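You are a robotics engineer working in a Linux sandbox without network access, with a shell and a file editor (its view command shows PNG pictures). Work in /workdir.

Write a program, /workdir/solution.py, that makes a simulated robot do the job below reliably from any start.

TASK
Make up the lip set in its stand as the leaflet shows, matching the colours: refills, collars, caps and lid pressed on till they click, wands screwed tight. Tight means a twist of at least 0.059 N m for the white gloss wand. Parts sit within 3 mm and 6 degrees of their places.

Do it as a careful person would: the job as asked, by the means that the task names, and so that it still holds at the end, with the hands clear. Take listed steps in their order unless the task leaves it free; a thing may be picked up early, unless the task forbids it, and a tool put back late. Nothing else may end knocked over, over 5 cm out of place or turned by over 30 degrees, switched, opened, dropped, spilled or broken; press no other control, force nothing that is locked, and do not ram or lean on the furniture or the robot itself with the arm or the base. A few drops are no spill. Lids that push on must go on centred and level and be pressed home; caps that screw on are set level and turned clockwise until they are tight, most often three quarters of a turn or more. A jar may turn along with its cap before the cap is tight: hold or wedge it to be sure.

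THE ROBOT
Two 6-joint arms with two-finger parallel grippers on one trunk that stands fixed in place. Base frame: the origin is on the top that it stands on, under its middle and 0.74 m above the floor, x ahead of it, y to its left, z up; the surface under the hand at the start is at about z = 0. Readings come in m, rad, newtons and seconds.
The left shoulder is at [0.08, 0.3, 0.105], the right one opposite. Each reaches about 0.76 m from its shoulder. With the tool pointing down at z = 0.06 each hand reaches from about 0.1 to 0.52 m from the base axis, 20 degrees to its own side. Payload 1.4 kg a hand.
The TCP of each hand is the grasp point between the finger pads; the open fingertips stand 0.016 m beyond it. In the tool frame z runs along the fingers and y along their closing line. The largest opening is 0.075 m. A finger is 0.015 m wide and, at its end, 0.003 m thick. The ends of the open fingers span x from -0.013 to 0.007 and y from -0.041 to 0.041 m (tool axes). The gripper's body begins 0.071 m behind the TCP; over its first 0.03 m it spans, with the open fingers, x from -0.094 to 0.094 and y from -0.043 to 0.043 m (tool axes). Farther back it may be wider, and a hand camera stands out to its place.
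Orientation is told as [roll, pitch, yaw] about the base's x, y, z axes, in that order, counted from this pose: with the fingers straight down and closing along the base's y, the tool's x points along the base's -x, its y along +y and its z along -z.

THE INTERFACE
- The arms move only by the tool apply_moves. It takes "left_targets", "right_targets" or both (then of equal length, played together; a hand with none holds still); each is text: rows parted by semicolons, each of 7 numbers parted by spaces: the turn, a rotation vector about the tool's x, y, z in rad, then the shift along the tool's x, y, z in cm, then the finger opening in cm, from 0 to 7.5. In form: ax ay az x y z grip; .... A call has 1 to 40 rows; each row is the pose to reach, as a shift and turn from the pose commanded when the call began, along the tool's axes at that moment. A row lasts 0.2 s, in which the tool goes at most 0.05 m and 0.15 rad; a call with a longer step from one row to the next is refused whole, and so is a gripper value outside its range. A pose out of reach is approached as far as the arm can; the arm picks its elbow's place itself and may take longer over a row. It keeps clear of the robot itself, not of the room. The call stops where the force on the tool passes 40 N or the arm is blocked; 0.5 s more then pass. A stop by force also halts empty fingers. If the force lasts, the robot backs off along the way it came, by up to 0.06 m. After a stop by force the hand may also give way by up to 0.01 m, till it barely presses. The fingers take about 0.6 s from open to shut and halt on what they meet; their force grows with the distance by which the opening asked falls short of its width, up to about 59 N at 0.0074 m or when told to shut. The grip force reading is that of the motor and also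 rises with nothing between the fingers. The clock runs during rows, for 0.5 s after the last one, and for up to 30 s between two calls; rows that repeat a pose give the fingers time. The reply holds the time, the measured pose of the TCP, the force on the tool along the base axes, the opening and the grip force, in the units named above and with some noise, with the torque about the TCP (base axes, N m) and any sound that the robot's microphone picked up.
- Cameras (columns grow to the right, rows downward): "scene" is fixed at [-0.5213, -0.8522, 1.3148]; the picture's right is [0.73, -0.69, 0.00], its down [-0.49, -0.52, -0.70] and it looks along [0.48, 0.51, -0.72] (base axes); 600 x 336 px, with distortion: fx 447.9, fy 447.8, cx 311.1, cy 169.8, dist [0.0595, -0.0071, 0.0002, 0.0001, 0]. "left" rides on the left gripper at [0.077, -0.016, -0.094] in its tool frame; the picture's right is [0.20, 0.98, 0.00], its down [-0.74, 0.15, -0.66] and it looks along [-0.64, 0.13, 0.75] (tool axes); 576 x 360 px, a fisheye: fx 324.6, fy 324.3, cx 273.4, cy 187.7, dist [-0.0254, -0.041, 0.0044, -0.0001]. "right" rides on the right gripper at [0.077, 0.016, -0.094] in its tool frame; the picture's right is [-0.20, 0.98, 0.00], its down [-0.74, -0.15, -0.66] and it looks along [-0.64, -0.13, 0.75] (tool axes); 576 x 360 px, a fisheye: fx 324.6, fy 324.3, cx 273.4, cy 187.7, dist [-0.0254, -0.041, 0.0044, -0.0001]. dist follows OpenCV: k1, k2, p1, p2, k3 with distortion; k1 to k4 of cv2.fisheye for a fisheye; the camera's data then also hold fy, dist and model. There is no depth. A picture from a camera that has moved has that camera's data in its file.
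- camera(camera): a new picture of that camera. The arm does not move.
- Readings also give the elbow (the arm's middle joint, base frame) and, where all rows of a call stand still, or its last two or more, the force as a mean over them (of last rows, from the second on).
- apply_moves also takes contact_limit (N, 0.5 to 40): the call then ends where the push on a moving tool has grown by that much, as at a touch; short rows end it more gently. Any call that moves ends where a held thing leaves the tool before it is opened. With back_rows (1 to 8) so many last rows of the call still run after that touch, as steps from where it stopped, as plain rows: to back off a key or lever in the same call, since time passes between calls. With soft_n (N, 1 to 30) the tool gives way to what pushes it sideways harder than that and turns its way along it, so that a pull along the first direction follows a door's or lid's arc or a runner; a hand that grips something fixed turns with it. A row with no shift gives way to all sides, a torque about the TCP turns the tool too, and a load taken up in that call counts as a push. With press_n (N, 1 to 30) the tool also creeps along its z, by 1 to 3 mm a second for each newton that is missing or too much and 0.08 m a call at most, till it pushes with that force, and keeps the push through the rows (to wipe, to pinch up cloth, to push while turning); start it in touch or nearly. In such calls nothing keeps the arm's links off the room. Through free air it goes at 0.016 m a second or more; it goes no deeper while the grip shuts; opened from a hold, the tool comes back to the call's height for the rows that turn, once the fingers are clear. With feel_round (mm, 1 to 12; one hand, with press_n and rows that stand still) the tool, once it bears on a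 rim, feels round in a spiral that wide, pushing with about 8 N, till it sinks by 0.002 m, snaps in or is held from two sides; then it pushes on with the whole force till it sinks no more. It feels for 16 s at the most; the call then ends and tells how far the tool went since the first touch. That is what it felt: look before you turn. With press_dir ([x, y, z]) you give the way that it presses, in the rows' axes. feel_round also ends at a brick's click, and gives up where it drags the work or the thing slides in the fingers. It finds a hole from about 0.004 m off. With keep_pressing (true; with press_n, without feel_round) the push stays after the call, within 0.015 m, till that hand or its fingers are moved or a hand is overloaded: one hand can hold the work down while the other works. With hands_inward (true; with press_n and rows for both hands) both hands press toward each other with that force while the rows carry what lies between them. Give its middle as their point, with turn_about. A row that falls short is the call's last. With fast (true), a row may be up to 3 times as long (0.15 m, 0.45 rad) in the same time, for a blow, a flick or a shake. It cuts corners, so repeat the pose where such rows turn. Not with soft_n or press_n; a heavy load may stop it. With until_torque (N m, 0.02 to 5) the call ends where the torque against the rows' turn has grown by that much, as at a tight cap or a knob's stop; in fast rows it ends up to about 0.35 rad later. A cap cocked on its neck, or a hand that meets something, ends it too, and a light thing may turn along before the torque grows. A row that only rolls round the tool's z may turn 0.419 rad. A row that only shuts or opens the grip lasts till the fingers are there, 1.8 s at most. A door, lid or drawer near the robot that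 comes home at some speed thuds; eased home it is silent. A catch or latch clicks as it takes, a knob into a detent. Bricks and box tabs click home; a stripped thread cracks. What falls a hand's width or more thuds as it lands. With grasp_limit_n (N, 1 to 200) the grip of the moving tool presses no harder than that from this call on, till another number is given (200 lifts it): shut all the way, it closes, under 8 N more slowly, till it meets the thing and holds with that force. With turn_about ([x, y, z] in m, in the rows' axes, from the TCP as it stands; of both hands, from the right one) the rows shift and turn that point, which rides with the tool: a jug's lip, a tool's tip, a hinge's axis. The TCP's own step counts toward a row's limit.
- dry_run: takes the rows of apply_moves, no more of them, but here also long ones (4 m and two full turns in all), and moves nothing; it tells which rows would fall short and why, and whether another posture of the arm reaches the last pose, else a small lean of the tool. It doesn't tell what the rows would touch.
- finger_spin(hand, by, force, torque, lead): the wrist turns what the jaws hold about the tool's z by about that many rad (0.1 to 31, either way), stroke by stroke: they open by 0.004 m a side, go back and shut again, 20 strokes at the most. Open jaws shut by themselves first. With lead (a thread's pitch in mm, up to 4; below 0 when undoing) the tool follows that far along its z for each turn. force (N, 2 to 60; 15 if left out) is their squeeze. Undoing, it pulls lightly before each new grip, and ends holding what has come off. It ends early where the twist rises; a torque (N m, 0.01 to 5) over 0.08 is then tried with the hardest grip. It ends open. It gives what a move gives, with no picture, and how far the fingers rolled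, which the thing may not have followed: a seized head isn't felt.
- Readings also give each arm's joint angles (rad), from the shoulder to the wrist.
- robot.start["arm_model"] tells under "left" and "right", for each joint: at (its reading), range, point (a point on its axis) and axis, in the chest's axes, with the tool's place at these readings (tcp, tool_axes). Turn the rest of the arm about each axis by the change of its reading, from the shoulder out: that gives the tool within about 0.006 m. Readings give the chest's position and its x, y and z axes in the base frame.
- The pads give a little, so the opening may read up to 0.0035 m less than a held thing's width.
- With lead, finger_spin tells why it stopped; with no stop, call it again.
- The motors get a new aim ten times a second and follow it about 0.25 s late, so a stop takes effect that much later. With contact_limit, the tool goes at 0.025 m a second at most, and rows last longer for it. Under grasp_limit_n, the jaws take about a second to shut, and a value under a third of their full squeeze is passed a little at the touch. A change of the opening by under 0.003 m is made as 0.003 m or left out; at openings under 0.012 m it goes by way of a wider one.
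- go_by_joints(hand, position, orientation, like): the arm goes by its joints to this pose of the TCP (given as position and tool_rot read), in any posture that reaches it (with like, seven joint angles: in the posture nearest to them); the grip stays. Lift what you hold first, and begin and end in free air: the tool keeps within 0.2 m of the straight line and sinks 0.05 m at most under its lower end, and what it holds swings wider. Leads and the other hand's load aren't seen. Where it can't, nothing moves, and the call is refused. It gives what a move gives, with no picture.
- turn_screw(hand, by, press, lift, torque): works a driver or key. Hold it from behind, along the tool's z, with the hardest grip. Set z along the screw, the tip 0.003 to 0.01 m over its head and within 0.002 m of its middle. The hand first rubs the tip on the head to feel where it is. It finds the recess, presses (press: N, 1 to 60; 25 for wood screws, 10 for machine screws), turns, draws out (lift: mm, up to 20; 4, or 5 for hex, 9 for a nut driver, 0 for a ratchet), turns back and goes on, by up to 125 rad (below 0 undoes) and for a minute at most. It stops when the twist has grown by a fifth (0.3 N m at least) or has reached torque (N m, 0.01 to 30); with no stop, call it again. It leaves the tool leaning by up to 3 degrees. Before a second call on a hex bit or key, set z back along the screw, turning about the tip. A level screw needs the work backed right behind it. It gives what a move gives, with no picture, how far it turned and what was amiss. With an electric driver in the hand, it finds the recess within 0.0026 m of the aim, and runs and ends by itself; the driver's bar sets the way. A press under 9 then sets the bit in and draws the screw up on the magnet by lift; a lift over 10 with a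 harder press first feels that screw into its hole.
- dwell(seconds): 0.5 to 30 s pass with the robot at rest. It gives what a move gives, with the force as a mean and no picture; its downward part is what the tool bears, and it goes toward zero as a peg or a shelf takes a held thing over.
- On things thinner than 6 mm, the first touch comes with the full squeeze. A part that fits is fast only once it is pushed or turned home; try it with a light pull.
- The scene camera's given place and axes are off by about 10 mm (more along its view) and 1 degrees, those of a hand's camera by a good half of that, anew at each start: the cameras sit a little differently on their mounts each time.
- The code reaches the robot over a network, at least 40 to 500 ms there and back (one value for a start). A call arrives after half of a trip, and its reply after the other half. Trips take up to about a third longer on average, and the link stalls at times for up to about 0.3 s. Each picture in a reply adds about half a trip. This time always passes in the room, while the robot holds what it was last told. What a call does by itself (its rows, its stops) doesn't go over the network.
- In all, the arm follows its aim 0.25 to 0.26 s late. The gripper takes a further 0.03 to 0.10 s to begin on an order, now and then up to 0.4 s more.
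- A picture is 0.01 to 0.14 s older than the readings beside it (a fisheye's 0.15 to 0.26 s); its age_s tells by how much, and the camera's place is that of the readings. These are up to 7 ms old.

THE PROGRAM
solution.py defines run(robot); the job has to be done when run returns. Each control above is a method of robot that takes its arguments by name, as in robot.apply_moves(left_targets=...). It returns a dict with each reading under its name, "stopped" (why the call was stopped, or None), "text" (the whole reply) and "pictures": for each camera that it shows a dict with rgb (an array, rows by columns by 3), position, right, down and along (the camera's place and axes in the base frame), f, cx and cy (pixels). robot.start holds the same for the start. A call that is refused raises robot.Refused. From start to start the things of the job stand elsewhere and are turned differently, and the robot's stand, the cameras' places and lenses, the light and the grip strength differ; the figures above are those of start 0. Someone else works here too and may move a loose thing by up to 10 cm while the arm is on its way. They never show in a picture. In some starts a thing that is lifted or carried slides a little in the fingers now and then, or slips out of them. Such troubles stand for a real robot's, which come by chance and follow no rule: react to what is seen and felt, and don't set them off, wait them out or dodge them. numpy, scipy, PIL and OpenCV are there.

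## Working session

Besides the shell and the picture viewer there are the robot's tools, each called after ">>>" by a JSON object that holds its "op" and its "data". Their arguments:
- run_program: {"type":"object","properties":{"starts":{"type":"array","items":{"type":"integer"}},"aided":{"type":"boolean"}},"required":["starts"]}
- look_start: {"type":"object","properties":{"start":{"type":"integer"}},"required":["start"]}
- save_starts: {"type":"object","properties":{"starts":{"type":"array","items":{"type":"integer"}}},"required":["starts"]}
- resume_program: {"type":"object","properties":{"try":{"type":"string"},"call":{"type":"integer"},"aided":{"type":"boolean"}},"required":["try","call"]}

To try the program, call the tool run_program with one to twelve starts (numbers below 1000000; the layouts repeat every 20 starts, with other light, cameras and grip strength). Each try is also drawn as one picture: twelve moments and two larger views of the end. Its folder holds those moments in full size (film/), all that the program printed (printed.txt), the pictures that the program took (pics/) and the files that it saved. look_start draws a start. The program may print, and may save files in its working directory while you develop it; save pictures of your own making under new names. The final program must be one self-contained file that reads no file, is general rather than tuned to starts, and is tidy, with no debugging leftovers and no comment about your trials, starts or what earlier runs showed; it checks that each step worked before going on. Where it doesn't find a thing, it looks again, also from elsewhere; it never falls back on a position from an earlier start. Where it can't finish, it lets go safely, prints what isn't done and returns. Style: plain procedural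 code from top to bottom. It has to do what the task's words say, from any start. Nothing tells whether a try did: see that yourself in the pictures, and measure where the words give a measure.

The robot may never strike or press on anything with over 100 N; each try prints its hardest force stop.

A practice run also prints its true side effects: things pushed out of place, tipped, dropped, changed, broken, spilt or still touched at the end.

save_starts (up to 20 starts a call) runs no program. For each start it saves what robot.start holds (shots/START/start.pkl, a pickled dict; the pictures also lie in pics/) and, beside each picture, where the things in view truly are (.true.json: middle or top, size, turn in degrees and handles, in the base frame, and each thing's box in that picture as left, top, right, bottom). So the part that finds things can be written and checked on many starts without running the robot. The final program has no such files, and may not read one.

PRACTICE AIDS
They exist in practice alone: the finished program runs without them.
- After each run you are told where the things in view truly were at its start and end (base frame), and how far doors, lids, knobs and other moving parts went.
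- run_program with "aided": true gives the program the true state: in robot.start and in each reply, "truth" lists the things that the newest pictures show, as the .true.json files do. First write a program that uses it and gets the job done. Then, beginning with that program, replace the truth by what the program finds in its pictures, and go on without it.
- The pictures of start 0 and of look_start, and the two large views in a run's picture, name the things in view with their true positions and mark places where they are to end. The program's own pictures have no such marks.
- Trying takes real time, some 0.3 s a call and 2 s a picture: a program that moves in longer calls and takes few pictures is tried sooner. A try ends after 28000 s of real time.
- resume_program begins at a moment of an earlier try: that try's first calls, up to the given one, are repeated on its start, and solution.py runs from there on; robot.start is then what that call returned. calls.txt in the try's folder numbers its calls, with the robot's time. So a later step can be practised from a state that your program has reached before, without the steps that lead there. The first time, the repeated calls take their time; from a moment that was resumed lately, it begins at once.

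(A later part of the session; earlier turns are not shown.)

>>> {"op": "run_program", "data": {"starts": [1,2,5,6,7,9,10,13,14,15,17,19], "aided": true}}

```text
start 1: the program ran to its end; ended at 1638 s after 1048 calls; force stops 0; side effects: none; picture: runs/026_start1/film.png
truly, at the start (base frame, m): stone lip set stand middle [0.387, -0.11, 0.015], turned 86.0 degrees; red lipstick case middle [0.308, 0.082, 0.026], turned 90.0 degrees; pink lipstick case middle [0.308, 0.206, 0.026], turned 90.0 degrees; purple lipstick case middle [0.308, 0.144, 0.026], turned 90.0 degrees; orange gloss tube middle [0.385, -0.359, 0.044], turned 88.0 degrees; brown gloss tube middle [0.383, -0.421, 0.044], turned 88.0 degrees; teal gloss tube middle [0.386, -0.297, 0.044], turned 88.0 degrees; green balm pot middle [0.333, 0.263, 0.02], turned 90.0 degrees; red lipstick refill middle [0.378, 0.144, 0.029], turned 90.0 degrees; gold lipstick cap middle [0.448, 0.206, 0.032], turned 90.0 degrees; pink lipstick refill middle [0.378, 0.082, 0.029], turned 90.0 degrees; gold lipstick cap middle [0.448, 0.144, 0.032], turned 90.0 degrees; purple lipstick refill middle [0.378, 0.206, 0.029], turned 90.0 degrees; gold lipstick cap middle [0.448, 0.082, 0.032], turned 90.0 degrees; gold gloss collar middle [0.316, -0.295, 0.01], turned 88.0 degrees; white gloss wand middle [0.458, -0.299, 0.05], turned 88.0 degrees
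truly, at the end (base frame, m): stone lip set stand middle [0.387, -0.11, 0.015], turned 86.0 degrees; red lipstick case middle [0.41, -0.193, 0.035], turned 86.0 degrees; pink lipstick case middle [0.413, -0.142, 0.035], turned -3.0 degrees; purple lipstick case middle [0.417, -0.089, 0.035], turned 87.0 degrees; orange gloss tube middle [0.354, -0.19, 0.045], turned 84.0 degrees; brown gloss tube middle [0.357, -0.138, 0.045], turned 84.0 degrees; teal gloss tube middle [0.36, -0.086, 0.045], turned 84.0 degrees; green balm pot middle [0.392, -0.031, 0.035], turned -4.0 degrees; gold lipstick cap middle [0.41, -0.193, 0.071], turned -17.0 degrees; gold lipstick cap middle [0.413, -0.142, 0.071], turned -4.0 degrees; gold lipstick cap middle [0.417, -0.089, 0.071], turned 76.0 degrees; gold gloss collar middle [0.354, -0.19, 0.069], turned 103.0 degrees; white gloss wand middle [0.354, -0.19, 0.069], turned 105.0 degrees; gold gloss collar middle [0.357, -0.138, 0.069], turned 127.0 degrees; white gloss wand middle [0.357, -0.138, 0.069], turned 123.0 degrees; gold gloss collar middle [0.36, -0.086, 0.069], turned 146.0 degrees
done

start 2: the program ran to its end; ended at 1581 s after 970 calls; force stops 0; side effects: none; picture: runs/026_start2/film.png
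truly, at the start (base frame, m): stone lip set stand middle [0.358, -0.017, 0.015], turned -9.0 degrees; red lipstick case middle [0.316, 0.196, 0.026], turned 92.0 degrees; pink lipstick case middle [0.312, 0.32, 0.026], turned 92.0 degrees; purple lipstick case middle [0.314, 0.258, 0.026], turned 92.0 degrees; orange gloss tube middle [0.394, -0.246, 0.044], turned 87.0 degrees; brown gloss tube middle [0.391, -0.307, 0.044], turned 87.0 degrees; teal gloss tube middle [0.397, -0.184, 0.044], turned 87.0 degrees; green balm pot middle [0.335, 0.377, 0.02], turned 92.0 degrees; red lipstick refill middle [0.384, 0.26, 0.029], turned 92.0 degrees; gold lipstick cap middle [0.452, 0.324, 0.032], turned 92.0 degrees; pink lipstick refill middle [0.386, 0.198, 0.029], turned 92.0 degrees; gold lipstick cap middle [0.454, 0.262, 0.032], turned 92.0 degrees; purple lipstick refill middle [0.382, 0.322, 0.029], turned 92.0 degrees; gold lipstick cap middle [0.456, 0.2, 0.032], turned 92.0 degrees; gold gloss collar middle [0.327, -0.18, 0.01], turned 87.0 degrees; white gloss wand middle [0.469, -0.187, 0.05], turned 87.0 degrees
truly, at the end (base frame, m): stone lip set stand middle [0.358, -0.017, 0.015], turned -9.0 degrees; red lipstick case middle [0.273, -0.032, 0.035], turned -9.0 degrees; pink lipstick case middle [0.324, -0.04, 0.035], turned -9.0 degrees; purple lipstick case middle [0.376, -0.049, 0.035], turned 81.0 degrees; brown gloss tube middle [0.333, 0.015, 0.045], turned 169.0 degrees; teal gloss tube middle [0.384, 0.007, 0.045], turned 168.0 degrees; green balm pot middle [0.438, -0.03, 0.035], turned -99.0 degrees; gold lipstick cap middle [0.273, -0.032, 0.071], turned 23.0 degrees; gold lipstick cap middle [0.324, -0.04, 0.071], turned 44.0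 degrees; gold lipstick cap middle [0.376, -0.049, 0.071], turned 58.0 degrees; white gloss wand middle [0.282, 0.024, 0.069], turned 126.0 degrees; gold gloss collar middle [0.333, 0.015, 0.069], turned 122.0 degrees; white gloss wand middle [0.333, 0.015, 0.069], turned 127.0 degrees; gold gloss collar middle [0.384, 0.007, 0.069], turned 129.0 degrees; white gloss wand middle [0.384, 0.007, 0.069], turned 129.0 degrees; gold balm lid middle [0.438, -0.03, 0.049], turned 18.0 degrees
done

start 5: the program ran to its end; ended at 1623 s after 997 calls; force stops 0; side effects: none; picture: runs/026_start5/film.png
truly, at the start (base frame, m): stone lip set stand middle [0.35, -0.134, 0.015], turned 163.0 degrees; red lipstick case middle [0.322, 0.029, 0.026], turned 90.0 degrees; pink lipstick case middle [0.323, 0.153, 0.026], turned 90.0 degrees; purple lipstick case middle [0.322, 0.091, 0.026], turned 90.0 degrees; orange gloss tube middle [0.385, -0.399, 0.044], turned 95.0 degrees; brown gloss tube middle [0.39, -0.461, 0.044], turned 95.0 degrees; teal gloss tube middle [0.38, -0.337, 0.044], turned 95.0 degrees; green balm pot middle [0.348, 0.21, 0.02], turned 90.0 degrees; red lipstick refill middle [0.392, 0.09, 0.029], turned 90.0 degrees; gold lipstick cap middle [0.463, 0.152, 0.032], turned 90.0 degrees; pink lipstick refill middle [0.392, 0.028, 0.029], turned 90.0 degrees; gold lipstick cap middle [0.462, 0.09, 0.032], turned 90.0 degrees; purple lipstick refill middle [0.393, 0.152, 0.029], turned 90.0 degrees; gold lipstick cap middle [0.462, 0.028, 0.032], turned 90.0 degrees; gold gloss collar middle [0.31, -0.343, 0.01], turned 95.0 degrees; white gloss wand middle [0.452, -0.331, 0.05], turned 95.0 degrees
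truly, at the end (base frame, m): stone lip set stand middle [0.35, -0.134, 0.015], turned 163.0 degrees; red lipstick case middle [0.438, -0.131, 0.035], turned 73.0 degrees; pink lipstick case middle [0.388, -0.116, 0.035], turned -17.0 degrees; purple lipstick case middle [0.338, -0.101, 0.035], turned 73.0 degrees; orange gloss tube middle [0.421, -0.184, 0.045], turned 71.0 degrees; brown gloss tube middle [0.371, -0.169, 0.045], turned 71.0 degrees; teal gloss tube middle [0.321, -0.154, 0.045], turned 161.0 degrees; green balm pot middle [0.273, -0.111, 0.035], turned 73.0 degrees; gold lipstick cap middle [0.438, -0.131, 0.071], turned -3.0 degrees; gold lipstick cap middle [0.388, -0.116, 0.071], turned 65.0 degrees; gold lipstick cap middle [0.338, -0.101, 0.071], turned 86.0 degrees; gold gloss collar middle [0.421, -0.184, 0.069], turned 119.0 degrees; white gloss wand middle [0.421, -0.184, 0.069], turned 114.0 degrees; gold gloss collar middle [0.371, -0.169, 0.069], turned 136.0 degrees; white gloss wand middle [0.371, -0.169, 0.069], turned 127.0 degrees; gold gloss collar middle [0.321, -0.154, 0.069], turned 152.0 degrees
done

start 6: the program ran to its end; ended at 1975 s after 1109 calls; force stops 0; side effects: none; picture: runs/026_start6/film.png
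truly, at the start (base frame, m): stone lip set stand middle [0.374, -0.141, 0.015], turned -3.0 degrees; red lipstick case middle [0.326, 0.086, 0.026], turned 92.0 degrees; pink lipstick case middle [0.322, 0.21, 0.026], turned 92.0 degrees; purple lipstick case middle [0.324, 0.148, 0.026], turned 92.0 degrees; orange gloss tube middle [0.384, -0.365, 0.044], turned 87.0 degrees; brown gloss tube middle [0.381, -0.427, 0.044], turned 87.0 degrees; teal gloss tube middle [0.387, -0.303, 0.044], turned 87.0 degrees; green balm pot middle [0.345, 0.268, 0.02], turned 92.0 degrees; red lipstick refill middle [0.394, 0.151, 0.029], turned 92.0 degrees; gold lipstick cap middle [0.462, 0.215, 0.032], turned 92.0 degrees; pink lipstick refill middle [0.396, 0.089, 0.029], turned 92.0 degrees; gold lipstick cap middle [0.464, 0.153, 0.032], turned 92.0 degrees; purple lipstick refill middle [0.392, 0.213, 0.029], turned 92.0 degrees; gold lipstick cap middle [0.466, 0.091, 0.032], turned 92.0 degrees; gold gloss collar middle [0.317, -0.299, 0.01], turned 87.0 degrees; white gloss wand middle [0.459, -0.307, 0.05], turned 87.0 degrees
truly, at the end (base frame, m): stone lip set stand middle [0.374, -0.141, 0.015], turned -3.0 degrees; red lipstick case middle [0.291, -0.164, 0.035], turned -3.0 degrees; pink lipstick case middle [0.343, -0.166, 0.035], turned -93.0 degrees; purple lipstick case middle [0.395, -0.169, 0.035], turned -3.0 degrees; orange gloss tube middle [0.294, -0.108, 0.045], turned 84.0 degrees; brown gloss tube middle [0.346, -0.111, 0.045], turned 84.0 degrees; teal gloss tube middle [0.398, -0.114, 0.045], turned 84.0 degrees; green balm pot middle [0.454, -0.145, 0.035], turned -93.0 degrees; gold lipstick cap middle [0.291, -0.164, 0.071], turned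 40.0 degrees; gold lipstick cap middle [0.343, -0.166, 0.071], turned 0.0 degrees; gold lipstick cap middle [0.395, -0.169, 0.071], turned 90.0 degrees; gold gloss collar middle [0.294, -0.108, 0.069], turned 117.0 degrees; white gloss wand middle [0.294, -0.108, 0.069], turned 124.0 degrees; gold gloss collar middle [0.398, -0.114, 0.069], turned 138.0 degrees; white gloss wand middle [0.398, -0.114, 0.069], turned 129.0 degrees; gold balm lid middle [0.454, -0.145, 0.049], turned -39.0 degrees
done

start 7: the program ran to its end; ended at 1793 s after 974 calls; force stops 0; side effects: none; picture: runs/026_start7/film.png
truly, at the start (base frame, m): stone lip set stand middle [0.371, -0.156, 0.015], turned 158.0 degrees; red lipstick case middle [0.326, 0.022, 0.026], turned 94.0 degrees; pink lipstick case middle [0.316, 0.145, 0.026], turned 94.0 degrees; purple lipstick case middle [0.321, 0.083, 0.026], turned 94.0 degrees; orange gloss tube middle [0.39, -0.425, 0.044], turned 83.0 degrees; brown gloss tube middle [0.383, -0.487, 0.044], turned 83.0 degrees; teal gloss tube middle [0.397, -0.364, 0.044], turned 83.0 degrees; green balm pot middle [0.337, 0.204, 0.02], turned 94.0 degrees; red lipstick refill middle [0.391, 0.089, 0.029], turned 94.0 degrees; gold lipstick cap middle [0.456, 0.156, 0.032], turned 94.0 degrees; pink lipstick refill middle [0.396, 0.027, 0.029], turned 94.0 degrees; gold lipstick cap middle [0.461, 0.094, 0.032], turned 94.0 degrees; purple lipstick refill middle [0.386, 0.151, 0.029], turned 94.0 degrees; gold lipstick cap middle [0.466, 0.032, 0.032], turned 94.0 degrees; gold gloss collar middle [0.328, -0.356, 0.01], turned 83.0 degrees; white gloss wand middle [0.469, -0.372, 0.05], turned 83.0 degrees
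truly, at the end (base frame, m): stone lip set stand middle [0.371, -0.156, 0.015], turned 158.0 degrees; red lipstick case middle [0.458, -0.16, 0.035], turned 68.0 degrees; pink lipstick case middle [0.41, -0.141, 0.035], turned -22.0 degrees; purple lipstick case middle [0.362, -0.121, 0.035], turned -22.0 degrees; orange gloss tube middle [0.437, -0.212, 0.045], turned 66.0 degrees; brown gloss tube middle [0.388, -0.193, 0.045], turned 66.0 degrees; teal gloss tube middle [0.34, -0.173, 0.045], turned 156.0 degrees; green balm pot middle [0.297, -0.126, 0.035], turned 68.0 degrees; gold lipstick cap middle [0.458, -0.16, 0.071], turned -2.0 degrees; gold lipstick cap middle [0.41, -0.141, 0.071], turned 54.0 degrees; gold lipstick cap middle [0.362, -0.121, 0.071], turned 86.0 degrees; gold gloss collar middle [0.437, -0.212, 0.069], turned 107.0 degrees; white gloss wand middle [0.437, -0.212, 0.069], turned 104.0 degrees; gold gloss collar middle [0.388, -0.193, 0.069], turned 124.0 degrees; white gloss wand middle [0.388, -0.193, 0.069], turned 117.0 degrees; gold gloss collar middle [0.34, -0.173, 0.069], turned 143.0 degrees
done

start 9: the program ran to its end; ended at 1654 s after 1010 calls; force stops 0; side effects: none; picture: runs/026_start9/film.png
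truly, at the start (base frame, m): stone lip set stand middle [0.355, -0.102, 0.015], turned 7.0 degrees; red lipstick case middle [0.313, 0.082, 0.026], turned 88.0 degrees; pink lipstick case middle [0.316, 0.206, 0.026], turned 88.0 degrees; purple lipstick case middle [0.315, 0.144, 0.026], turned 88.0 degrees; orange gloss tube middle [0.393, -0.339, 0.044], turned 92.0 degrees; brown gloss tube middle [0.396, -0.401, 0.044], turned 92.0 degrees; teal gloss tube middle [0.391, -0.277, 0.044], turned 92.0 degrees; green balm pot middle [0.343, 0.262, 0.02], turned 88.0 degrees; red lipstick refill middle [0.385, 0.142, 0.029], turned 88.0 degrees; gold lipstick cap middle [0.456, 0.202, 0.032], turned 88.0 degrees; pink lipstick refill middle [0.383, 0.08, 0.029], turned 88.0 degrees; gold lipstick cap middle [0.455, 0.14, 0.032], turned 88.0 degrees; purple lipstick refill middle [0.386, 0.204, 0.029], turned 88.0 degrees; gold lipstick cap middle [0.453, 0.078, 0.032], turned 88.0 degrees; gold gloss collar middle [0.321, -0.28, 0.01], turned 92.0 degrees; white gloss wand middle [0.463, -0.274, 0.05], turned 92.0 degrees
truly, at the end (base frame, m): stone lip set stand middle [0.355, -0.102, 0.015], turned 7.0 degrees; red lipstick case middle [0.278, -0.14, 0.035], turned 7.0 degrees; pink lipstick case middle [0.33, -0.134, 0.035], turned 7.0 degrees; purple lipstick case middle [0.381, -0.126, 0.035], turned 7.0 degrees; orange gloss tube middle [0.27, -0.085, 0.045], turned 95.0 degrees; brown gloss tube middle [0.322, -0.078, 0.045], turned 95.0 degrees; teal gloss tube middle [0.374, -0.071, 0.045], turned 95.0 degrees; green balm pot middle [0.435, -0.092, 0.035], turned -83.0 degrees; gold lipstick cap middle [0.278, -0.14, 0.071], turned 38.0 degrees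; gold lipstick cap middle [0.33, -0.134, 0.071], turned 52.0 degrees; gold lipstick cap middle [0.381, -0.126, 0.071], turned 93.0 degrees; white gloss wand middle [0.27, -0.085, 0.069], turned 133.0 degrees; gold gloss collar middle [0.322, -0.078, 0.069], turned 139.0 degrees; white gloss wand middle [0.322, -0.078, 0.069], turned 136.0 degrees; gold gloss collar middle [0.374, -0.071, 0.069], turned 148.0 degrees; white gloss wand middle [0.374, -0.071, 0.069], turned 139.0 degrees
done

start 10: the program ran to its end; ended at 985 s after 623 calls; force stops 0; side effects: none; picture: runs/026_start10/film.png
truly, at the start (base frame, m): stone lip set stand middle [0.247, 0.023, 0.015], turned -173.0 degrees; red lipstick case middle [0.208, 0.173, 0.026], turned 89.0 degrees; pink lipstick case middle [0.209, 0.297, 0.026], turned 89.0 degrees; purple lipstick case middle [0.209, 0.235, 0.026], turned 89.0 degrees; orange gloss tube middle [0.286, -0.25, 0.044], turned 84.0 degrees; brown gloss tube middle [0.279, -0.312, 0.044], turned 84.0 degrees; teal gloss tube middle [0.292, -0.189, 0.044], turned 84.0 degrees; green balm pot middle [0.235, 0.354, 0.02], turned 89.0 degrees; red lipstick refill middle [0.279, 0.234, 0.029], turned 89.0 degrees; gold lipstick cap middle [0.349, 0.296, 0.032], turned 89.0 degrees; pink lipstick refill middle [0.278, 0.172, 0.029], turned 89.0 degrees; gold lipstick cap middle [0.349, 0.234, 0.032], turned 89.0 degrees; purple lipstick refill middle [0.279, 0.296, 0.029], turned 89.0 degrees; gold lipstick cap middle [0.348, 0.172, 0.032], turned 89.0 degrees; white gloss wand middle [0.364, -0.196, 0.05], turned 84.0 degrees; gold gloss collar middle [0.216, -0.243, 0.01], turned 84.0 degrees
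truly, at the end (base frame, m): stone lip set stand middle [0.247, 0.023, 0.015], turned -173.0 degrees; red lipstick case middle [0.325, 0.062, 0.035], turned 7.0 degrees; pink lipstick case middle [0.209, 0.297, 0.026], turned 89.0 degrees; purple lipstick case middle [0.209, 0.235, 0.026], turned 89.0 degrees; orange gloss tube middle [0.332, 0.006, 0.045], turned 95.0 degrees; teal gloss tube middle [0.229, -0.007, 0.045], turned -175.0 degrees; green balm pot middle [0.235, 0.354, 0.02], turned 89.0 degrees; red lipstick refill middle [0.279, 0.234, 0.029], turned 89.0 degrees; gold lipstick cap middle [0.349, 0.296, 0.032], turned 89.0 degrees; pink lipstick refill middle [0.278, 0.172, 0.029], turned 89.0 degrees; gold lipstick cap middle [0.349, 0.234, 0.032], turned 89.0 degrees; purple lipstick refill middle [0.279, 0.296, 0.029], turned 89.0 degrees; gold lipstick cap middle [0.348, 0.172, 0.032], turned 89.0 degrees; white gloss wand middle [0.332, 0.006, 0.069], turned 110.0 degrees; gold balm lid middle [0.325, 0.353, 0.012], turned 89.0 degrees; lilac t-shirt middle [0.288, 0.591, 0.04], its own corners (two of the hem, then the upper outer ends) [[0.293, 0.672, 0.007], [0.311, 0.596, 0.006], [0.19, 0.575, 0.006], [0.361, 0.652, 0.008]], the middle of its top edge [0.235, 0.499, 0.007], 17% lying open
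case for the pink pocket: the left arm cannot reach there
case for the pink pocket: the left arm cannot reach there
case for the pink pocket: the left arm cannot reach there
case for the pink pocket: the left arm cannot reach there
case for the pink pocket: the left arm cannot reach there
case for the pink pocket: the left arm cannot reach there
Setback('giving up')

start 13: the program ran to its end; ended at 1179 s after 616 calls; force stops 0; side effects: none; picture: runs/026_start13/film.png
truly, at the start (base frame, m): stone lip set stand middle [0.23, 0.034, 0.015], turned 161.0 degrees; red lipstick case middle [0.215, 0.224, 0.026], turned 87.0 degrees; pink lipstick case middle [0.222, 0.347, 0.026], turned 87.0 degrees; purple lipstick case middle [0.218, 0.286, 0.026], turned 87.0 degrees; orange gloss tube middle [0.291, -0.203, 0.044], turned 92.0 degrees; brown gloss tube middle [0.293, -0.265, 0.044], turned 92.0 degrees; teal gloss tube middle [0.289, -0.141, 0.044], turned 92.0 degrees; green balm pot middle [0.25, 0.403, 0.02], turned 87.0 degrees; red lipstick refill middle [0.288, 0.282, 0.029], turned 87.0 degrees; gold lipstick cap middle [0.361, 0.34, 0.032], turned 87.0 degrees; pink lipstick refill middle [0.284, 0.22, 0.029], turned 87.0 degrees; gold lipstick cap middle [0.358, 0.278, 0.032], turned 87.0 degrees; purple lipstick refill middle [0.291, 0.343, 0.029], turned 87.0 degrees; gold lipstick cap middle [0.354, 0.216, 0.032], turned 87.0 degrees; gold gloss collar middle [0.219, -0.143, 0.01], turned 92.0 degrees; white gloss wand middle [0.361, -0.138, 0.05], turned 92.0 degrees
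truly, at the end (base frame, m): stone lip set stand middle [0.23, 0.034, 0.015], turned 161.0 degrees; red lipstick case middle [0.316, 0.034, 0.035], turned 71.0 degrees; purple lipstick case middle [0.218, 0.286, 0.026], turned 87.0 degrees; orange gloss tube middle [0.298, -0.019, 0.045], turned 159.0 degrees; brown gloss tube middle [0.249, -0.002, 0.045], turned 159.0 degrees; teal gloss tube middle [0.2, 0.014, 0.045], turned 159.0 degrees; red lipstick refill middle [0.288, 0.282, 0.029], turned 87.0 degrees; gold lipstick cap middle [0.361, 0.34, 0.032], turned 87.0 degrees; pink lipstick refill middle [0.284, 0.22, 0.029], turned 87.0 degrees; gold lipstick cap middle [0.358, 0.278, 0.032], turned 87.0 degrees; gold lipstick cap middle [0.354, 0.216, 0.032], turned 87.0 degrees; gold gloss collar middle [0.298, -0.019, 0.069], turned 109.0 degrees; white gloss wand middle [0.298, -0.019, 0.069], turned 111.0 degrees; gold gloss collar middle [0.249, -0.002, 0.069], turned 111.0 degrees; white gloss wand middle [0.249, -0.002, 0.069], turned 128.0 degrees; gold gloss collar middle [0.2, 0.014, 0.069], turned 164.0 degrees
case for the pink pocket: the left arm cannot reach there
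case for the pink pocket: the left arm cannot reach there
case for the pink pocket: the left arm cannot reach there
case for the pink pocket: the left arm cannot reach there
case for the pink pocket: the left arm cannot reach there
case for the pink pocket: the left arm cannot reach there
Setback('giving up')

start 14: the program ran to its end; ended at 189 s after 89 calls; force stops 0; side effects: none; picture: runs/026_start14/film.png
truly, at the start (base frame, m): stone lip set stand middle [0.265, -0.178, 0.015], turned 11.0 degrees; red lipstick case middle [0.272, 0.021, 0.026], turned 91.0 degrees; pink lipstick case middle [0.27, 0.145, 0.026], turned 91.0 degrees; purple lipstick case middle [0.271, 0.083, 0.026], turned 91.0 degrees; orange gloss tube middle [0.336, -0.396, 0.044], turned 91.0 degrees; brown gloss tube middle [0.337, -0.458, 0.044], turned 91.0 degrees; teal gloss tube middle [0.334, -0.334, 0.044], turned 91.0 degrees; green balm pot middle [0.295, 0.202, 0.02], turned 91.0 degrees; red lipstick refill middle [0.341, 0.084, 0.029], turned 91.0 degrees; gold lipstick cap middle [0.41, 0.146, 0.032], turned 91.0 degrees; pink lipstick refill middle [0.342, 0.022, 0.029], turned 91.0 degrees; gold lipstick cap middle [0.411, 0.084, 0.032], turned 91.0 degrees; purple lipstick refill middle [0.34, 0.145, 0.029], turned 91.0 degrees; gold lipstick cap middle [0.412, 0.022, 0.032], turned 91.0 degrees; gold gloss collar middle [0.264, -0.336, 0.01], turned 91.0 degrees; white gloss wand middle [0.406, -0.333, 0.05], turned 91.0 degrees
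truly, at the end (base frame, m): stone lip set stand middle [0.265, -0.178, 0.015], turned 11.0 degrees; red lipstick case middle [0.272, 0.021, 0.026], turned 91.0 degrees; pink lipstick case middle [0.27, 0.145, 0.026], turned 91.0 degrees; purple lipstick case middle [0.271, 0.083, 0.026], turned 91.0 degrees; orange gloss tube middle [0.336, -0.396, 0.044], turned 91.0 degrees; brown gloss tube middle [0.337, -0.458, 0.044], turned 91.0 degrees; teal gloss tube middle [0.334, -0.334, 0.044], turned 91.0 degrees; green balm pot middle [0.295, 0.202, 0.02], turned 91.0 degrees; red lipstick refill middle [0.341, 0.084, 0.029], turned 91.0 degrees; gold lipstick cap middle [0.41, 0.146, 0.032], turned 91.0 degrees; pink lipstick refill middle [0.342, 0.022, 0.029], turned 91.0 degrees; gold lipstick cap middle [0.411, 0.084, 0.032], turned 91.0 degrees; purple lipstick refill middle [0.34, 0.145, 0.029], turned 91.0 degrees; gold lipstick cap middle [0.412, 0.022, 0.032], turned 91.0 degrees; gold gloss collar middle [0.264, -0.336, 0.01], turned 91.0 degrees; white gloss wand middle [0.406, -0.333, 0.05], turned 91.0 degrees
Setback('not found: white wand')

start 15: the program ran to its end; ended at 2162 s after 1159 calls; force stops 0; side effects: none; picture: runs/026_start15/film.png
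truly, at the start (base frame, m): stone lip set stand middle [0.436, -0.042, 0.015], turned -102.0 degrees; red lipstick case middle [0.309, 0.15, 0.026], turned 88.0 degrees; pink lipstick case middle [0.313, 0.274, 0.026], turned 88.0 degrees; purple lipstick case middle [0.311, 0.212, 0.026], turned 88.0 degrees; orange gloss tube middle [0.397, -0.305, 0.044], turned 93.0 degrees; brown gloss tube middle [0.4, -0.367, 0.044], turned 93.0 degrees; teal gloss tube middle [0.394, -0.243, 0.044], turned 93.0 degrees; green balm pot middle [0.34, 0.33, 0.02], turned 88.0 degrees; red lipstick refill middle [0.381, 0.209, 0.029], turned 88.0 degrees; gold lipstick cap middle [0.453, 0.269, 0.032], turned 88.0 degrees; pink lipstick refill middle [0.379, 0.147, 0.029], turned 88.0 degrees; gold lipstick cap middle [0.451, 0.207, 0.032], turned 88.0 degrees; purple lipstick refill middle [0.383, 0.271, 0.029], turned 88.0 degrees; gold lipstick cap middle [0.449, 0.145, 0.032], turned 88.0 degrees; gold gloss collar middle [0.324, -0.246, 0.01], turned 93.0 degrees; white gloss wand middle [0.466, -0.239, 0.05], turned 93.0 degrees
truly, at the end (base frame, m): stone lip set stand middle [0.436, -0.042, 0.015], turned -102.0 degrees; red lipstick case middle [0.426, 0.044, 0.035], turned 78.0 degrees; pink lipstick case middle [0.415, -0.007, 0.035], turned 78.0 degrees; purple lipstick case middle [0.404, -0.058, 0.035], turned 78.0 degrees; orange gloss tube middle [0.48, 0.033, 0.045], turned -104.0 degrees; brown gloss tube middle [0.47, -0.018, 0.045], turned 165.0 degrees; teal gloss tube middle [0.459, -0.069, 0.045], turned 75.0 degrees; green balm pot middle [0.42, -0.12, 0.035], turned -12.0 degrees; gold lipstick cap middle [0.426, 0.044, 0.071], turned 57.0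 degrees; gold lipstick cap middle [0.415, -0.007, 0.071], turned 60.0 degrees; gold lipstick cap middle [0.404, -0.058, 0.071], turned 64.0 degrees; white gloss wand middle [0.48, 0.033, 0.069], turned 121.0 degrees; gold gloss collar middle [0.47, -0.018, 0.069], turned 129.0 degrees; white gloss wand middle [0.47, -0.018, 0.069], turned 126.0 degrees; white gloss wand middle [0.459, -0.069, 0.069], turned 129.0 degrees; gold balm lid middle [0.42, -0.12, 0.049], turned 33.0 degrees
done

start 17: the program ran to its end; ended at 218 s after 88 calls; force stops 0; side effects: none; picture: runs/026_start17/film.png
truly, at the start (base frame, m): stone lip set stand middle [0.344, -0.054, 0.015], turned 45.0 degrees; red lipstick case middle [0.265, 0.125, 0.026], turned 92.0 degrees; pink lipstick case middle [0.261, 0.249, 0.026], turned 92.0 degrees; purple lipstick case middle [0.263, 0.187, 0.026], turned 92.0 degrees; orange gloss tube middle [0.334, -0.302, 0.044], turned 93.0 degrees; brown gloss tube middle [0.337, -0.364, 0.044], turned 93.0 degrees; teal gloss tube middle [0.331, -0.24, 0.044], turned 93.0 degrees; green balm pot middle [0.284, 0.307, 0.02], turned 92.0 degrees; red lipstick refill middle [0.333, 0.189, 0.029], turned 92.0 degrees; gold lipstick cap middle [0.4, 0.254, 0.032], turned 92.0 degrees; pink lipstick refill middle [0.335, 0.127, 0.029], turned 92.0 degrees; gold lipstick cap middle [0.403, 0.192, 0.032], turned 92.0 degrees; purple lipstick refill middle [0.33, 0.251, 0.029], turned 92.0 degrees; gold lipstick cap middle [0.405, 0.13, 0.032], turned 92.0 degrees; gold gloss collar middle [0.262, -0.243, 0.01], turned 93.0 degrees; white gloss wand middle [0.403, -0.237, 0.05], turned 93.0 degrees
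truly, at the end (base frame, m): stone lip set stand middle [0.344, -0.054, 0.015], turned 45.0 degrees; red lipstick case middle [0.265, 0.125, 0.026], turned 92.0 degrees; pink lipstick case middle [0.261, 0.249, 0.026], turned 92.0 degrees; purple lipstick case middle [0.263, 0.187, 0.026], turned 92.0 degrees; orange gloss tube middle [0.334, -0.302, 0.044], turned 93.0 degrees; brown gloss tube middle [0.337, -0.364, 0.044], turned 93.0 degrees; teal gloss tube middle [0.331, -0.24, 0.044], turned 93.0 degrees; green balm pot middle [0.284, 0.307, 0.02], turned 92.0 degrees; red lipstick refill middle [0.333, 0.189, 0.029], turned 92.0 degrees; gold lipstick cap middle [0.4, 0.254, 0.032], turned 92.0 degrees; pink lipstick refill middle [0.335, 0.127, 0.029], turned 92.0 degrees; gold lipstick cap middle [0.403, 0.192, 0.032], turned 92.0 degrees; purple lipstick refill middle [0.33, 0.251, 0.029], turned 92.0 degrees; gold lipstick cap middle [0.405, 0.13, 0.032], turned 92.0 degrees; gold gloss collar middle [0.262, -0.243, 0.01], turned 93.0 degrees; white gloss wand middle [0.403, -0.237, 0.05], turned 93.0 degrees
Setback('not found: red case')

start 19: the program ran to its end; ended at 1634 s after 990 calls; force stops 0; side effects: none; picture: runs/026_start19/film.png
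truly, at the start (base frame, m): stone lip set stand middle [0.289, -0.05, 0.015], turned -56.0 degrees; red lipstick case middle [0.258, 0.132, 0.026], turned 90.0 degrees; pink lipstick case middle [0.258, 0.256, 0.026], turned 90.0 degrees; purple lipstick case middle [0.258, 0.194, 0.026], turned 90.0 degrees; orange gloss tube middle [0.328, -0.294, 0.044], turned 90.0 degrees; brown gloss tube middle [0.328, -0.356, 0.044], turned 90.0 degrees; teal gloss tube middle [0.328, -0.232, 0.044], turned 90.0 degrees; green balm pot middle [0.283, 0.313, 0.02], turned 90.0 degrees; red lipstick refill middle [0.328, 0.194, 0.029], turned 90.0 degrees; gold lipstick cap middle [0.398, 0.256, 0.032], turned 90.0 degrees; pink lipstick refill middle [0.328, 0.132, 0.029], turned 90.0 degrees; gold lipstick cap middle [0.398, 0.194, 0.032], turned 90.0 degrees; purple lipstick refill middle [0.328, 0.256, 0.029], turned 90.0 degrees; gold lipstick cap middle [0.398, 0.132, 0.032], turned 90.0 degrees; gold gloss collar middle [0.258, -0.232, 0.01], turned 90.0 degrees; white gloss wand middle [0.4, -0.232, 0.05], turned 90.0 degrees
truly, at the end (base frame, m): stone lip set stand middle [0.289, -0.05, 0.015], turned -56.0 degrees; red lipstick case middle [0.221, 0.002, 0.035], turned 34.0 degrees; pink lipstick case middle [0.249, -0.041, 0.035], turned 34.0 degrees; purple lipstick case middle [0.278, -0.083, 0.035], turned 34.0 degrees; orange gloss tube middle [0.266, 0.034, 0.045], turned 121.0 degrees; brown gloss tube middle [0.295, -0.009, 0.045], turned 121.0 degrees; teal gloss tube middle [0.325, -0.053, 0.045], turned 122.0 degrees; green balm pot middle [0.283, 0.313, 0.02], turned 90.0 degrees; gold lipstick cap middle [0.221, 0.002, 0.071], turned 36.0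 degrees; gold lipstick cap middle [0.249, -0.041, 0.071], turned 27.0 degrees; purple lipstick refill middle [0.278, -0.083, 0.068], turned 40.0 degrees; gold lipstick cap middle [0.398, 0.132, 0.032], turned 90.0 degrees; gold gloss collar middle [0.266, 0.034, 0.069], turned 118.0 degrees; white gloss wand middle [0.266, 0.034, 0.069], turned 134.0 degrees; gold gloss collar middle [0.295, -0.009, 0.069], turned 136.0 degrees; white gloss wand middle [0.295, -0.009, 0.069], turned 137.0 degrees
cap for the purple pocket: the green pot is not where it was
cap for the purple pocket: the green pot is not where it was
cap for the purple pocket: the green pot is not where it was
cap for the purple pocket: not found: green pot
cap for the purple pocket: the green pot is not where it was
cap for the purple pocket: the green pot is not where it was
Setback('giving up')
```

```bash
cd /workdir; ls; wc -l src/*.py; cat mk.sh; cat e16.py; ls runs | tail -30
```

```text
body.py
calls.py
cols.pkl
crop.py
e10.py
e11.py
e12.py
e13.py
e14.py
e15.py
e16.py
e17.py
e6.py
e7.py
e8.py
e9.py
exlib.py
fingers.pkl
fingers.py
kin.py
lay.py
mk.sh
moved.py
off.py
old
partba.py
pics
raw.py
rows.pkl
runs
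sheet.py
shots
solution.py
src
standba.pkl
standba.py
start0
svy.pkl
t1.py
t10.py
t11.py
t12.py
t13.py
t14.py
t15.py
t16.py
t17.py
t18.py
t19.out
t19.py
t2.py
t3.py
t4.py
t5.py
t6.py
t7.py
t8.py
t9.py
tones.pkl
tones2.pkl
v
vis0.py
   318 src/a_base.py
   170 src/b_move.py
   349 src/c_see.py
   155 src/d_plan.py
    83 src/dev.py
   292 src/e_find.py
   385 src/f_work.py
     1 src/layouts.py
  1753 total
#!/bin/bash
cat src/[a-z]_*.py src/dev.py src/layouts.py $1 > solution.py && python -m pyflakes solution.py 2>/dev/null | grep -i undefined; python -c "import ast;ast.parse(open('solution.py').read())"
def run(robot):
    try:
        wake(Recorder(robot)); list_things()
        for arm in world.arms: take_command(arm)
        look_for(list(world.lost)); note_fixtures(); checkpoint()
        for kind, colour in jobs(): do_job(kind, colour)
        for arm in world.arms: park(arm)
        print('done')
    except Exception as e: print(repr(e)); note(traceback.format_exc())
    finally: dump()
015_start16
015_start19
015_start2
015_start3
015_start6
016_start11
017_start11
018_start11
019_start11
020_start11
021_start11
022_start3
023_start3
024_start0
024_start1
024_start10
024_start4
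025_start3
026_start1
026_start10
026_start13
026_start14
026_start15
026_start17
026_start19
026_start2
026_start5
026_start6
026_start7
026_start9
```

```bash
cd /workdir; cat src/a_base.py
```

```text
"""Makes up the lip set in its stand, in the order of the leaflet.

The hand cameras find the parts. One Kalman filter holds the places of all things together with
the errors of both arms and cameras, and every picture corrects it by the things' edges.
Lengths are in m and angles in rad, except in the tables marked mm.
"""
from itertools import permutations, product
from types import SimpleNamespace as Bag

import cv2
import numpy as np
from numpy.linalg import inv, norm
from scipy.spatial import ConvexHull
from scipy.spatial.transform import Rotation

MM = 1e-3
DEG = np.pi / 180
UP = np.array([0, 0, 1.])

# ---------------------------------------------------------------- the things (mm)

# Each kind is a stack of pieces: form, two half widths (box) or two radii (round), foot, top, colour.
PIECES = {
    'stand': [('box', 110, 55, 0, 30, 'white')],
    'tube': [('box', 8.9, 8.9, 0, 58, 'own'), ('round', 6, 6, 58, 78, 'white')],
    'collar': [('round', 9, 9, 0, 10, 'gold')],
    'wand': [('round', 2, 2, 0, 44, 'white'), ('round', 9, 9, 44, 78, 'white')],
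    'case': [('box', 10.9, 10.9, 0, 30, 'own'), ('round', 8.7, 8.7, 30, 42, 'gold')],
    'refill': [('round', 6.2, 6.2, 0, 28, 'grey'), ('round', 5.3, 5.3, 28, 37, 'own'),
               ('round', 5.3, 4.7, 37, 43, 'own'), ('round', 4.7, 2.7, 43, 47.5, 'own')],
    'cap': [('round', 11.45, 11.45, 0, 53, 'gold')],
    'pot': [('box', 18.9, 18.9, 0, 22, 'own'), ('round', 16.3, 16.3, 22, 30, 'own')],
    'lid': [('round', 19.9, 19.9, 0, 14, 'gold')],
}
BORES = {'tube': 3.4, 'collar': 6.3, 'case': 6.6, 'pot': 15}
COLOURS = {'tube': ('orange', 'brown', 'teal'), 'case': ('red', 'pink', 'purple'),
           'refill': ('red', 'pink', 'purple'), 'pot': ('green',)}
# The stand's pockets by colour: middle and width; its colour marks: middle.
POCKETS = {'orange': (-82, 28, 19.2), 'brown': (-30, 28, 19.2), 'teal': (22, 28, 19.2),
           'red': (-82, -28, 23.2), 'pink': (-30, -28, 23.2), 'purple': (22, -28, 23.2),
           'green': (80, 0, 39.2)}
MARKS = list(product((-82, -30, 22), (12.5, -45.5)))
TRAY = 5 * MM
SQUARE = ('tube', 'case', 'pot')
# Where a part is gripped: the fingertips' height over its foot, and its width there.
GRIPS = {'tube': (42, 18), 'collar': (2.2, 18), 'wand': (60, 18), 'case': (21, 22), 'refill': (18, 12.6),
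         'cap': (34, 23), 'pot': (13, 38), 'lid': (3.5, 40)}
# How a part goes onto its holder: the height of the holder's mouth, the way from there to the seat, the room
# its foot needs over the mouth, the lean (rad) with which it is set in, the hardest push (N), whether it goes
# round the mouth or into it, and whether it clicks home.
FITS = {kind: Bag(holder=holder, mouth=mouth * MM, depth=depth * MM, over=over * MM, lean=lean, push=push, ring=ring, clicks=clicks)
        for kind, (holder, mouth, depth, over, lean, push, ring, clicks) in {
            'tube': ('stand', 30, 24, 15, .12, 3, False, False),
            'collar': ('tube', 78, 20, 15, .15, 33, True, True),
            'wand': ('tube', 78, 54, 12, 0, 3, False, False),
            'case': ('stand', 30, 16, 15, .11, 3, False, False),
            'refill': ('case', 42, 12, 15, .15, 27, False, True),
            'cap': ('case', 42, 12, 44, .08, 21, True, True),
            'pot': ('stand', 30, 10, 15, .07, 3, False, False),
            'lid': ('pot', 30, 8, 15, .08, 24, True, True)}.items()}
# The length of a wand's thread, and the twist (N m) that counts as tight.
THREAD, TIGHT = 5 * MM, .059

# ---------------------------------------------------------------- the robot

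DOWN = np.diag([-1., 1., -1.])
AXES = (2, 1, 1, 1, 0, 2)
LINKS = np.array([[.02, 0, 0], [0, 0, .264], [.245, 0, .06], [0, 0, -.074], [0, 0, 0], [-.044, 0, -.1663]])
LOWEST = np.array([-2.58, -1.53, -1.15, -3.106, -1.535, -2.059])
HIGHEST = np.array([2.58, 2.05, 1.483, -.035, 1.535, 2.059])
STIFFNESS = np.array([80., 80., 80., 10., 10., 10.])
# How far the aim has to lead a joint against its friction, going down and going up.
LEAD = np.array([[-.006, -.024, -.018, -.016, -.015, -.018], [.007, .018, .013, .015, .015, .018]])
PLAY = np.array([3.7, 1.5, 1.5, 2.2, 2.2, 1.2]) * 1e-3
# The filter's entries for one arm.
FOOT, MOUNT, JOINTS, DRIFT = slice(0, 6), slice(6, 12), slice(12, 36), slice(30, 36)
DRIFT_SPREAD = .007
PAD = np.array([-.003, 0, .011])
ARM_SPREAD = np.r_[.008, .008, .002, [.003] * 3, [.007] * 3, [.006] * 3,
                   [.015] * 3, [.04] * 3, [.012] * 6, PLAY * .5, [DRIFT_SPREAD] * 6]

world = Bag()


class Setback(Exception):
    """A step did not work."""


# ---------------------------------------------------------------- geometry

def about(axis, angle):
    rot, i, j = np.eye(3), (axis + 1) % 3, (axis + 2) % 3
    rot[i, i] = rot[j, j] = np.cos(angle)
    rot[j, i], rot[i, j] = np.sin(angle), -np.sin(angle)
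    return rot


def pose(at=(0, 0, 0), rot=np.eye(3)):
    out = np.eye(4)
    out[:3, :3], out[:3, 3] = rot, at
    return out


def upright(at, yaw):
    return pose(at, about(2, yaw))


def raised(frame, height):
    return pose((0, 0, height)) @ frame


def twist(six):
    return pose(six[3:], Rotation.from_rotvec(six[:3]).as_matrix())


def untwist(frame):
    return np.r_[Rotation.from_matrix(frame[:3, :3]).as_rotvec(), frame[:3, 3]]


def skew(v):
    return np.array([[0, -v[2], v[1]], [v[2], 0, -v[0]], [-v[1], v[0], 0]])


def adjoint(frame):
    out = np.zeros((6, 6))
    out[:3, :3] = out[3:, 3:] = frame[:3, :3]
    out[3:, :3] = skew(frame[:3, 3]) @ frame[:3, :3]
    return out


def mapped(frame, points):
    return np.asarray(points) @ frame[:3, :3].T + frame[:3, 3]


def yaw_of(frame):
    return np.arctan2(-frame[0, 1], frame[1, 1])


def lean_of(frame):
    return np.arccos(min(1., frame[2, 2]))


def wrapped(angle, period=2 * np.pi):
    return (angle + period / 2) % period - period / 2


def hull(points):
    return np.unique(np.round(ConvexHull(points).equations, 7), axis=0)


def hides(planes, eye, points, margin):
    """Which points a convex solid, grown by margin, hides from the eye."""
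    along = (points - eye) @ planes[:, :3].T
    cut = (margin - planes[:, :3] @ eye - planes[:, 3]) / np.where(along == 0, 1e-12, along)
    enter = np.where(along < 0, cut, -np.inf).max(1)
    leave = np.where(along >= 0, cut, np.inf).min(1)
    return (enter < leave) & (enter < 1) & (leave > 0)


# ---------------------------------------------------------------- kinematics

def chain(arm, q):
    """The tool's pose and the joints' screw axes."""
    rot, at, screws = np.eye(3), arm.shoulder, []
    for axis, link, angle in zip(AXES, LINKS, q):
        screws.append(np.r_[rot[:, axis], skew(at) @ rot[:, axis]])
        rot = rot @ about(axis, angle)
        at = at + rot @ link
    return pose(at, rot @ DOWN), np.array(screws).T


def solve_joints(arm, tool):
    rot = tool[:3, :3] @ DOWN
    wrist = tool[:3, 3] - rot @ LINKS[5] - arm.shoulder
    swing = np.arctan2(wrist[1], wrist[0])
    rest = about(2, -swing) @ rot
    pitch = np.arctan2(rest[0, 2], rest[2, 2])
    out = np.hypot(wrist[0], wrist[1]) - LINKS[0, 0] - LINKS[3, 2] * np.sin(pitch)
    up = wrist[2] - LINKS[3, 2] * np.cos(pitch)
    upper, fore, span = LINKS[1, 2], norm(LINKS[2]), np.hypot(out, up)
    bend = np.arccos(np.clip((upper ** 2 + span ** 2 - fore ** 2) / (2 * upper * span), -1, 1))
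    shoulder = np.pi / 2 - np.arctan2(up, out) - bend
    slope = np.arctan2(up - upper * np.cos(shoulder), out - upper * np.sin(shoulder))
    elbow = np.arctan2(LINKS[2, 2], LINKS[2, 0]) - slope - shoulder
    return np.array([swing, shoulder, elbow, pitch - shoulder - elbow,
                     -np.arcsin(rest[1, 2]), np.arctan2(rest[1, 0], rest[1, 1])])


def joint_room(q):
    """How far the joints are from their ends, and the elbow from a stretch at which the arm steers badly."""
    return min((q - LOWEST).min(), (HIGHEST - q).min(), q[2] + .9)


def body_room(arm, tool):
    """How far the hand and its camera keep from the arm's own foot."""
    camera, tcp = (tool @ arm.mount)[:3, 3] - arm.shoulder, tool[:3, 3] - arm.shoulder
    return min(norm(np.r_[camera[:2], max(0, camera[2])]) - .097, norm(tcp[:2]) - .135)


def joint_errors(arm, q):
    """Maps the filter's offsets, gains, plays and drifts to the errors of the joints."""
    return np.hstack([np.eye(6), np.diag(q - [0, .3, 0, -.5, 0, 0]), -np.diag(arm.side_of_play), np.eye(6)])


def footing(arm):
    return pose(arm.shoulder) @ twist(world.x[arm.slots][FOOT]) @ pose(-arm.shoulder)


def true_joints(arm, q):
    return q + joint_errors(arm, q) @ world.x[arm.slots][JOINTS]


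def tool_of(arm):
    """Where the tool truly is."""
    return footing(arm) @ chain(arm, true_joints(arm, arm.q))[0]


def joints_for(arm, tool):
    """The joint readings at which the tool is truly at this pose."""
    q = solve_joints(arm, inv(footing(arm)) @ tool)
    return 2 * q - true_joints(arm, q)


def levers(arm, point):
    """How a point that rides with the tool moves with each joint."""
    screws = chain(arm, true_joints(arm, arm.q))[1]
    return screws[3:] - skew(point) @ screws[:3]


def mount_of(arm):
    return arm.mount @ twist(world.x[arm.slots][MOUNT])


def camera_of(arm):
    return tool_of(arm) @ mount_of(arm)


# ---------------------------------------------------------------- the filter's state

def new_slots(spread):
    count = len(world.x)
    world.x = np.r_[world.x, np.zeros(len(spread))]
    world.cov = np.pad(world.cov, (0, len(spread)))
    world.cov[count:, count:] = np.diag(np.square(spread))
    return slice(count, len(world.x))


def new_arm(name, side):
    mount = twist(np.array({'left': [-.5993, -.4882, 1.3037, .077, -.016, -.094],
                            'right': [-.5148, -.6328, 1.6899, .077, .016, -.094]}[name]))
    arm = Bag(kind='arm', name=name, side=side, shoulder=np.array([.06, .3 * side, .105]), mount=mount,
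              slots=new_slots(ARM_SPREAD), lead=LEAD.copy(), side_of_play=np.zeros(6),
              q=None, aim=None, gap=.075, opening=.075, held=None, tilt=0., regrip=False, adrift=True)
    world.x[arm.slots][24:30] = PLAY
    return arm


def top_of(kind):
    return PIECES[kind][-1][4] * MM


def label(thing):
    return f'{thing.colour} {thing.kind}'


def place_of(thing):
    if thing is None:
        return np.eye(4)
    if thing.kind == 'arm':
        return tool_of(thing)
    return place_of(thing.parent) @ local_of(thing)


def local_of(thing):
    return thing.local @ twist(world.x[thing.slots])


def attach(thing, parent, local, spread, pivot=None):
    """Lets a thing ride on a parent (None is the table), forgetting what was known of its place."""
    thing.parent, thing.local = parent, local
    world.x[thing.slots] = 0
    world.cov[thing.slots] = 0
    world.cov[:, thing.slots] = 0
    loosen(thing, spread, pivot)


def loosen(thing, spread, pivot=None):
    """Adds doubt to a thing's place: turns about and shifts along the axes of pivot (in its parent's frame)."""
    to_own = np.eye(6) if pivot is None else adjoint(inv(local_of(thing)) @ pivot)
    world.cov[thing.slots, thing.slots] += to_own @ np.diag(np.square(spread)) @ to_own.T


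def rides_on(thing, other):
    while thing is not None and thing is not other:
        thing = getattr(thing, 'parent', None)
    return thing is other


def motion_of(thing):
    """How a thing or tool moves in the room (as a twist) with each of the filter's entries."""
    if thing is None:
        return np.zeros((6, len(world.x)))
    if thing.kind == 'arm':
        out = motion_of(None)
        out[:, thing.slots][:, FOOT] = adjoint(pose(thing.shoulder))
        out[:, thing.slots][:, JOINTS] = chain(thing, true_joints(thing, thing.q))[1] @ joint_errors(thing, thing.q)
        return out
    out = motion_of(thing.parent)
    out[:, thing.slots] += adjoint(place_of(thing))
    return out


def motion_in_view(arm, things):
    """How each thing moves before the arm's camera with each of the filter's entries."""
    camera = camera_of(arm)
    own = motion_of(arm)
    own[:, arm.slots][:, MOUNT] += adjoint(camera)
    return [adjoint(inv(camera)) @ (motion_of(thing) - own) for thing in things]
```

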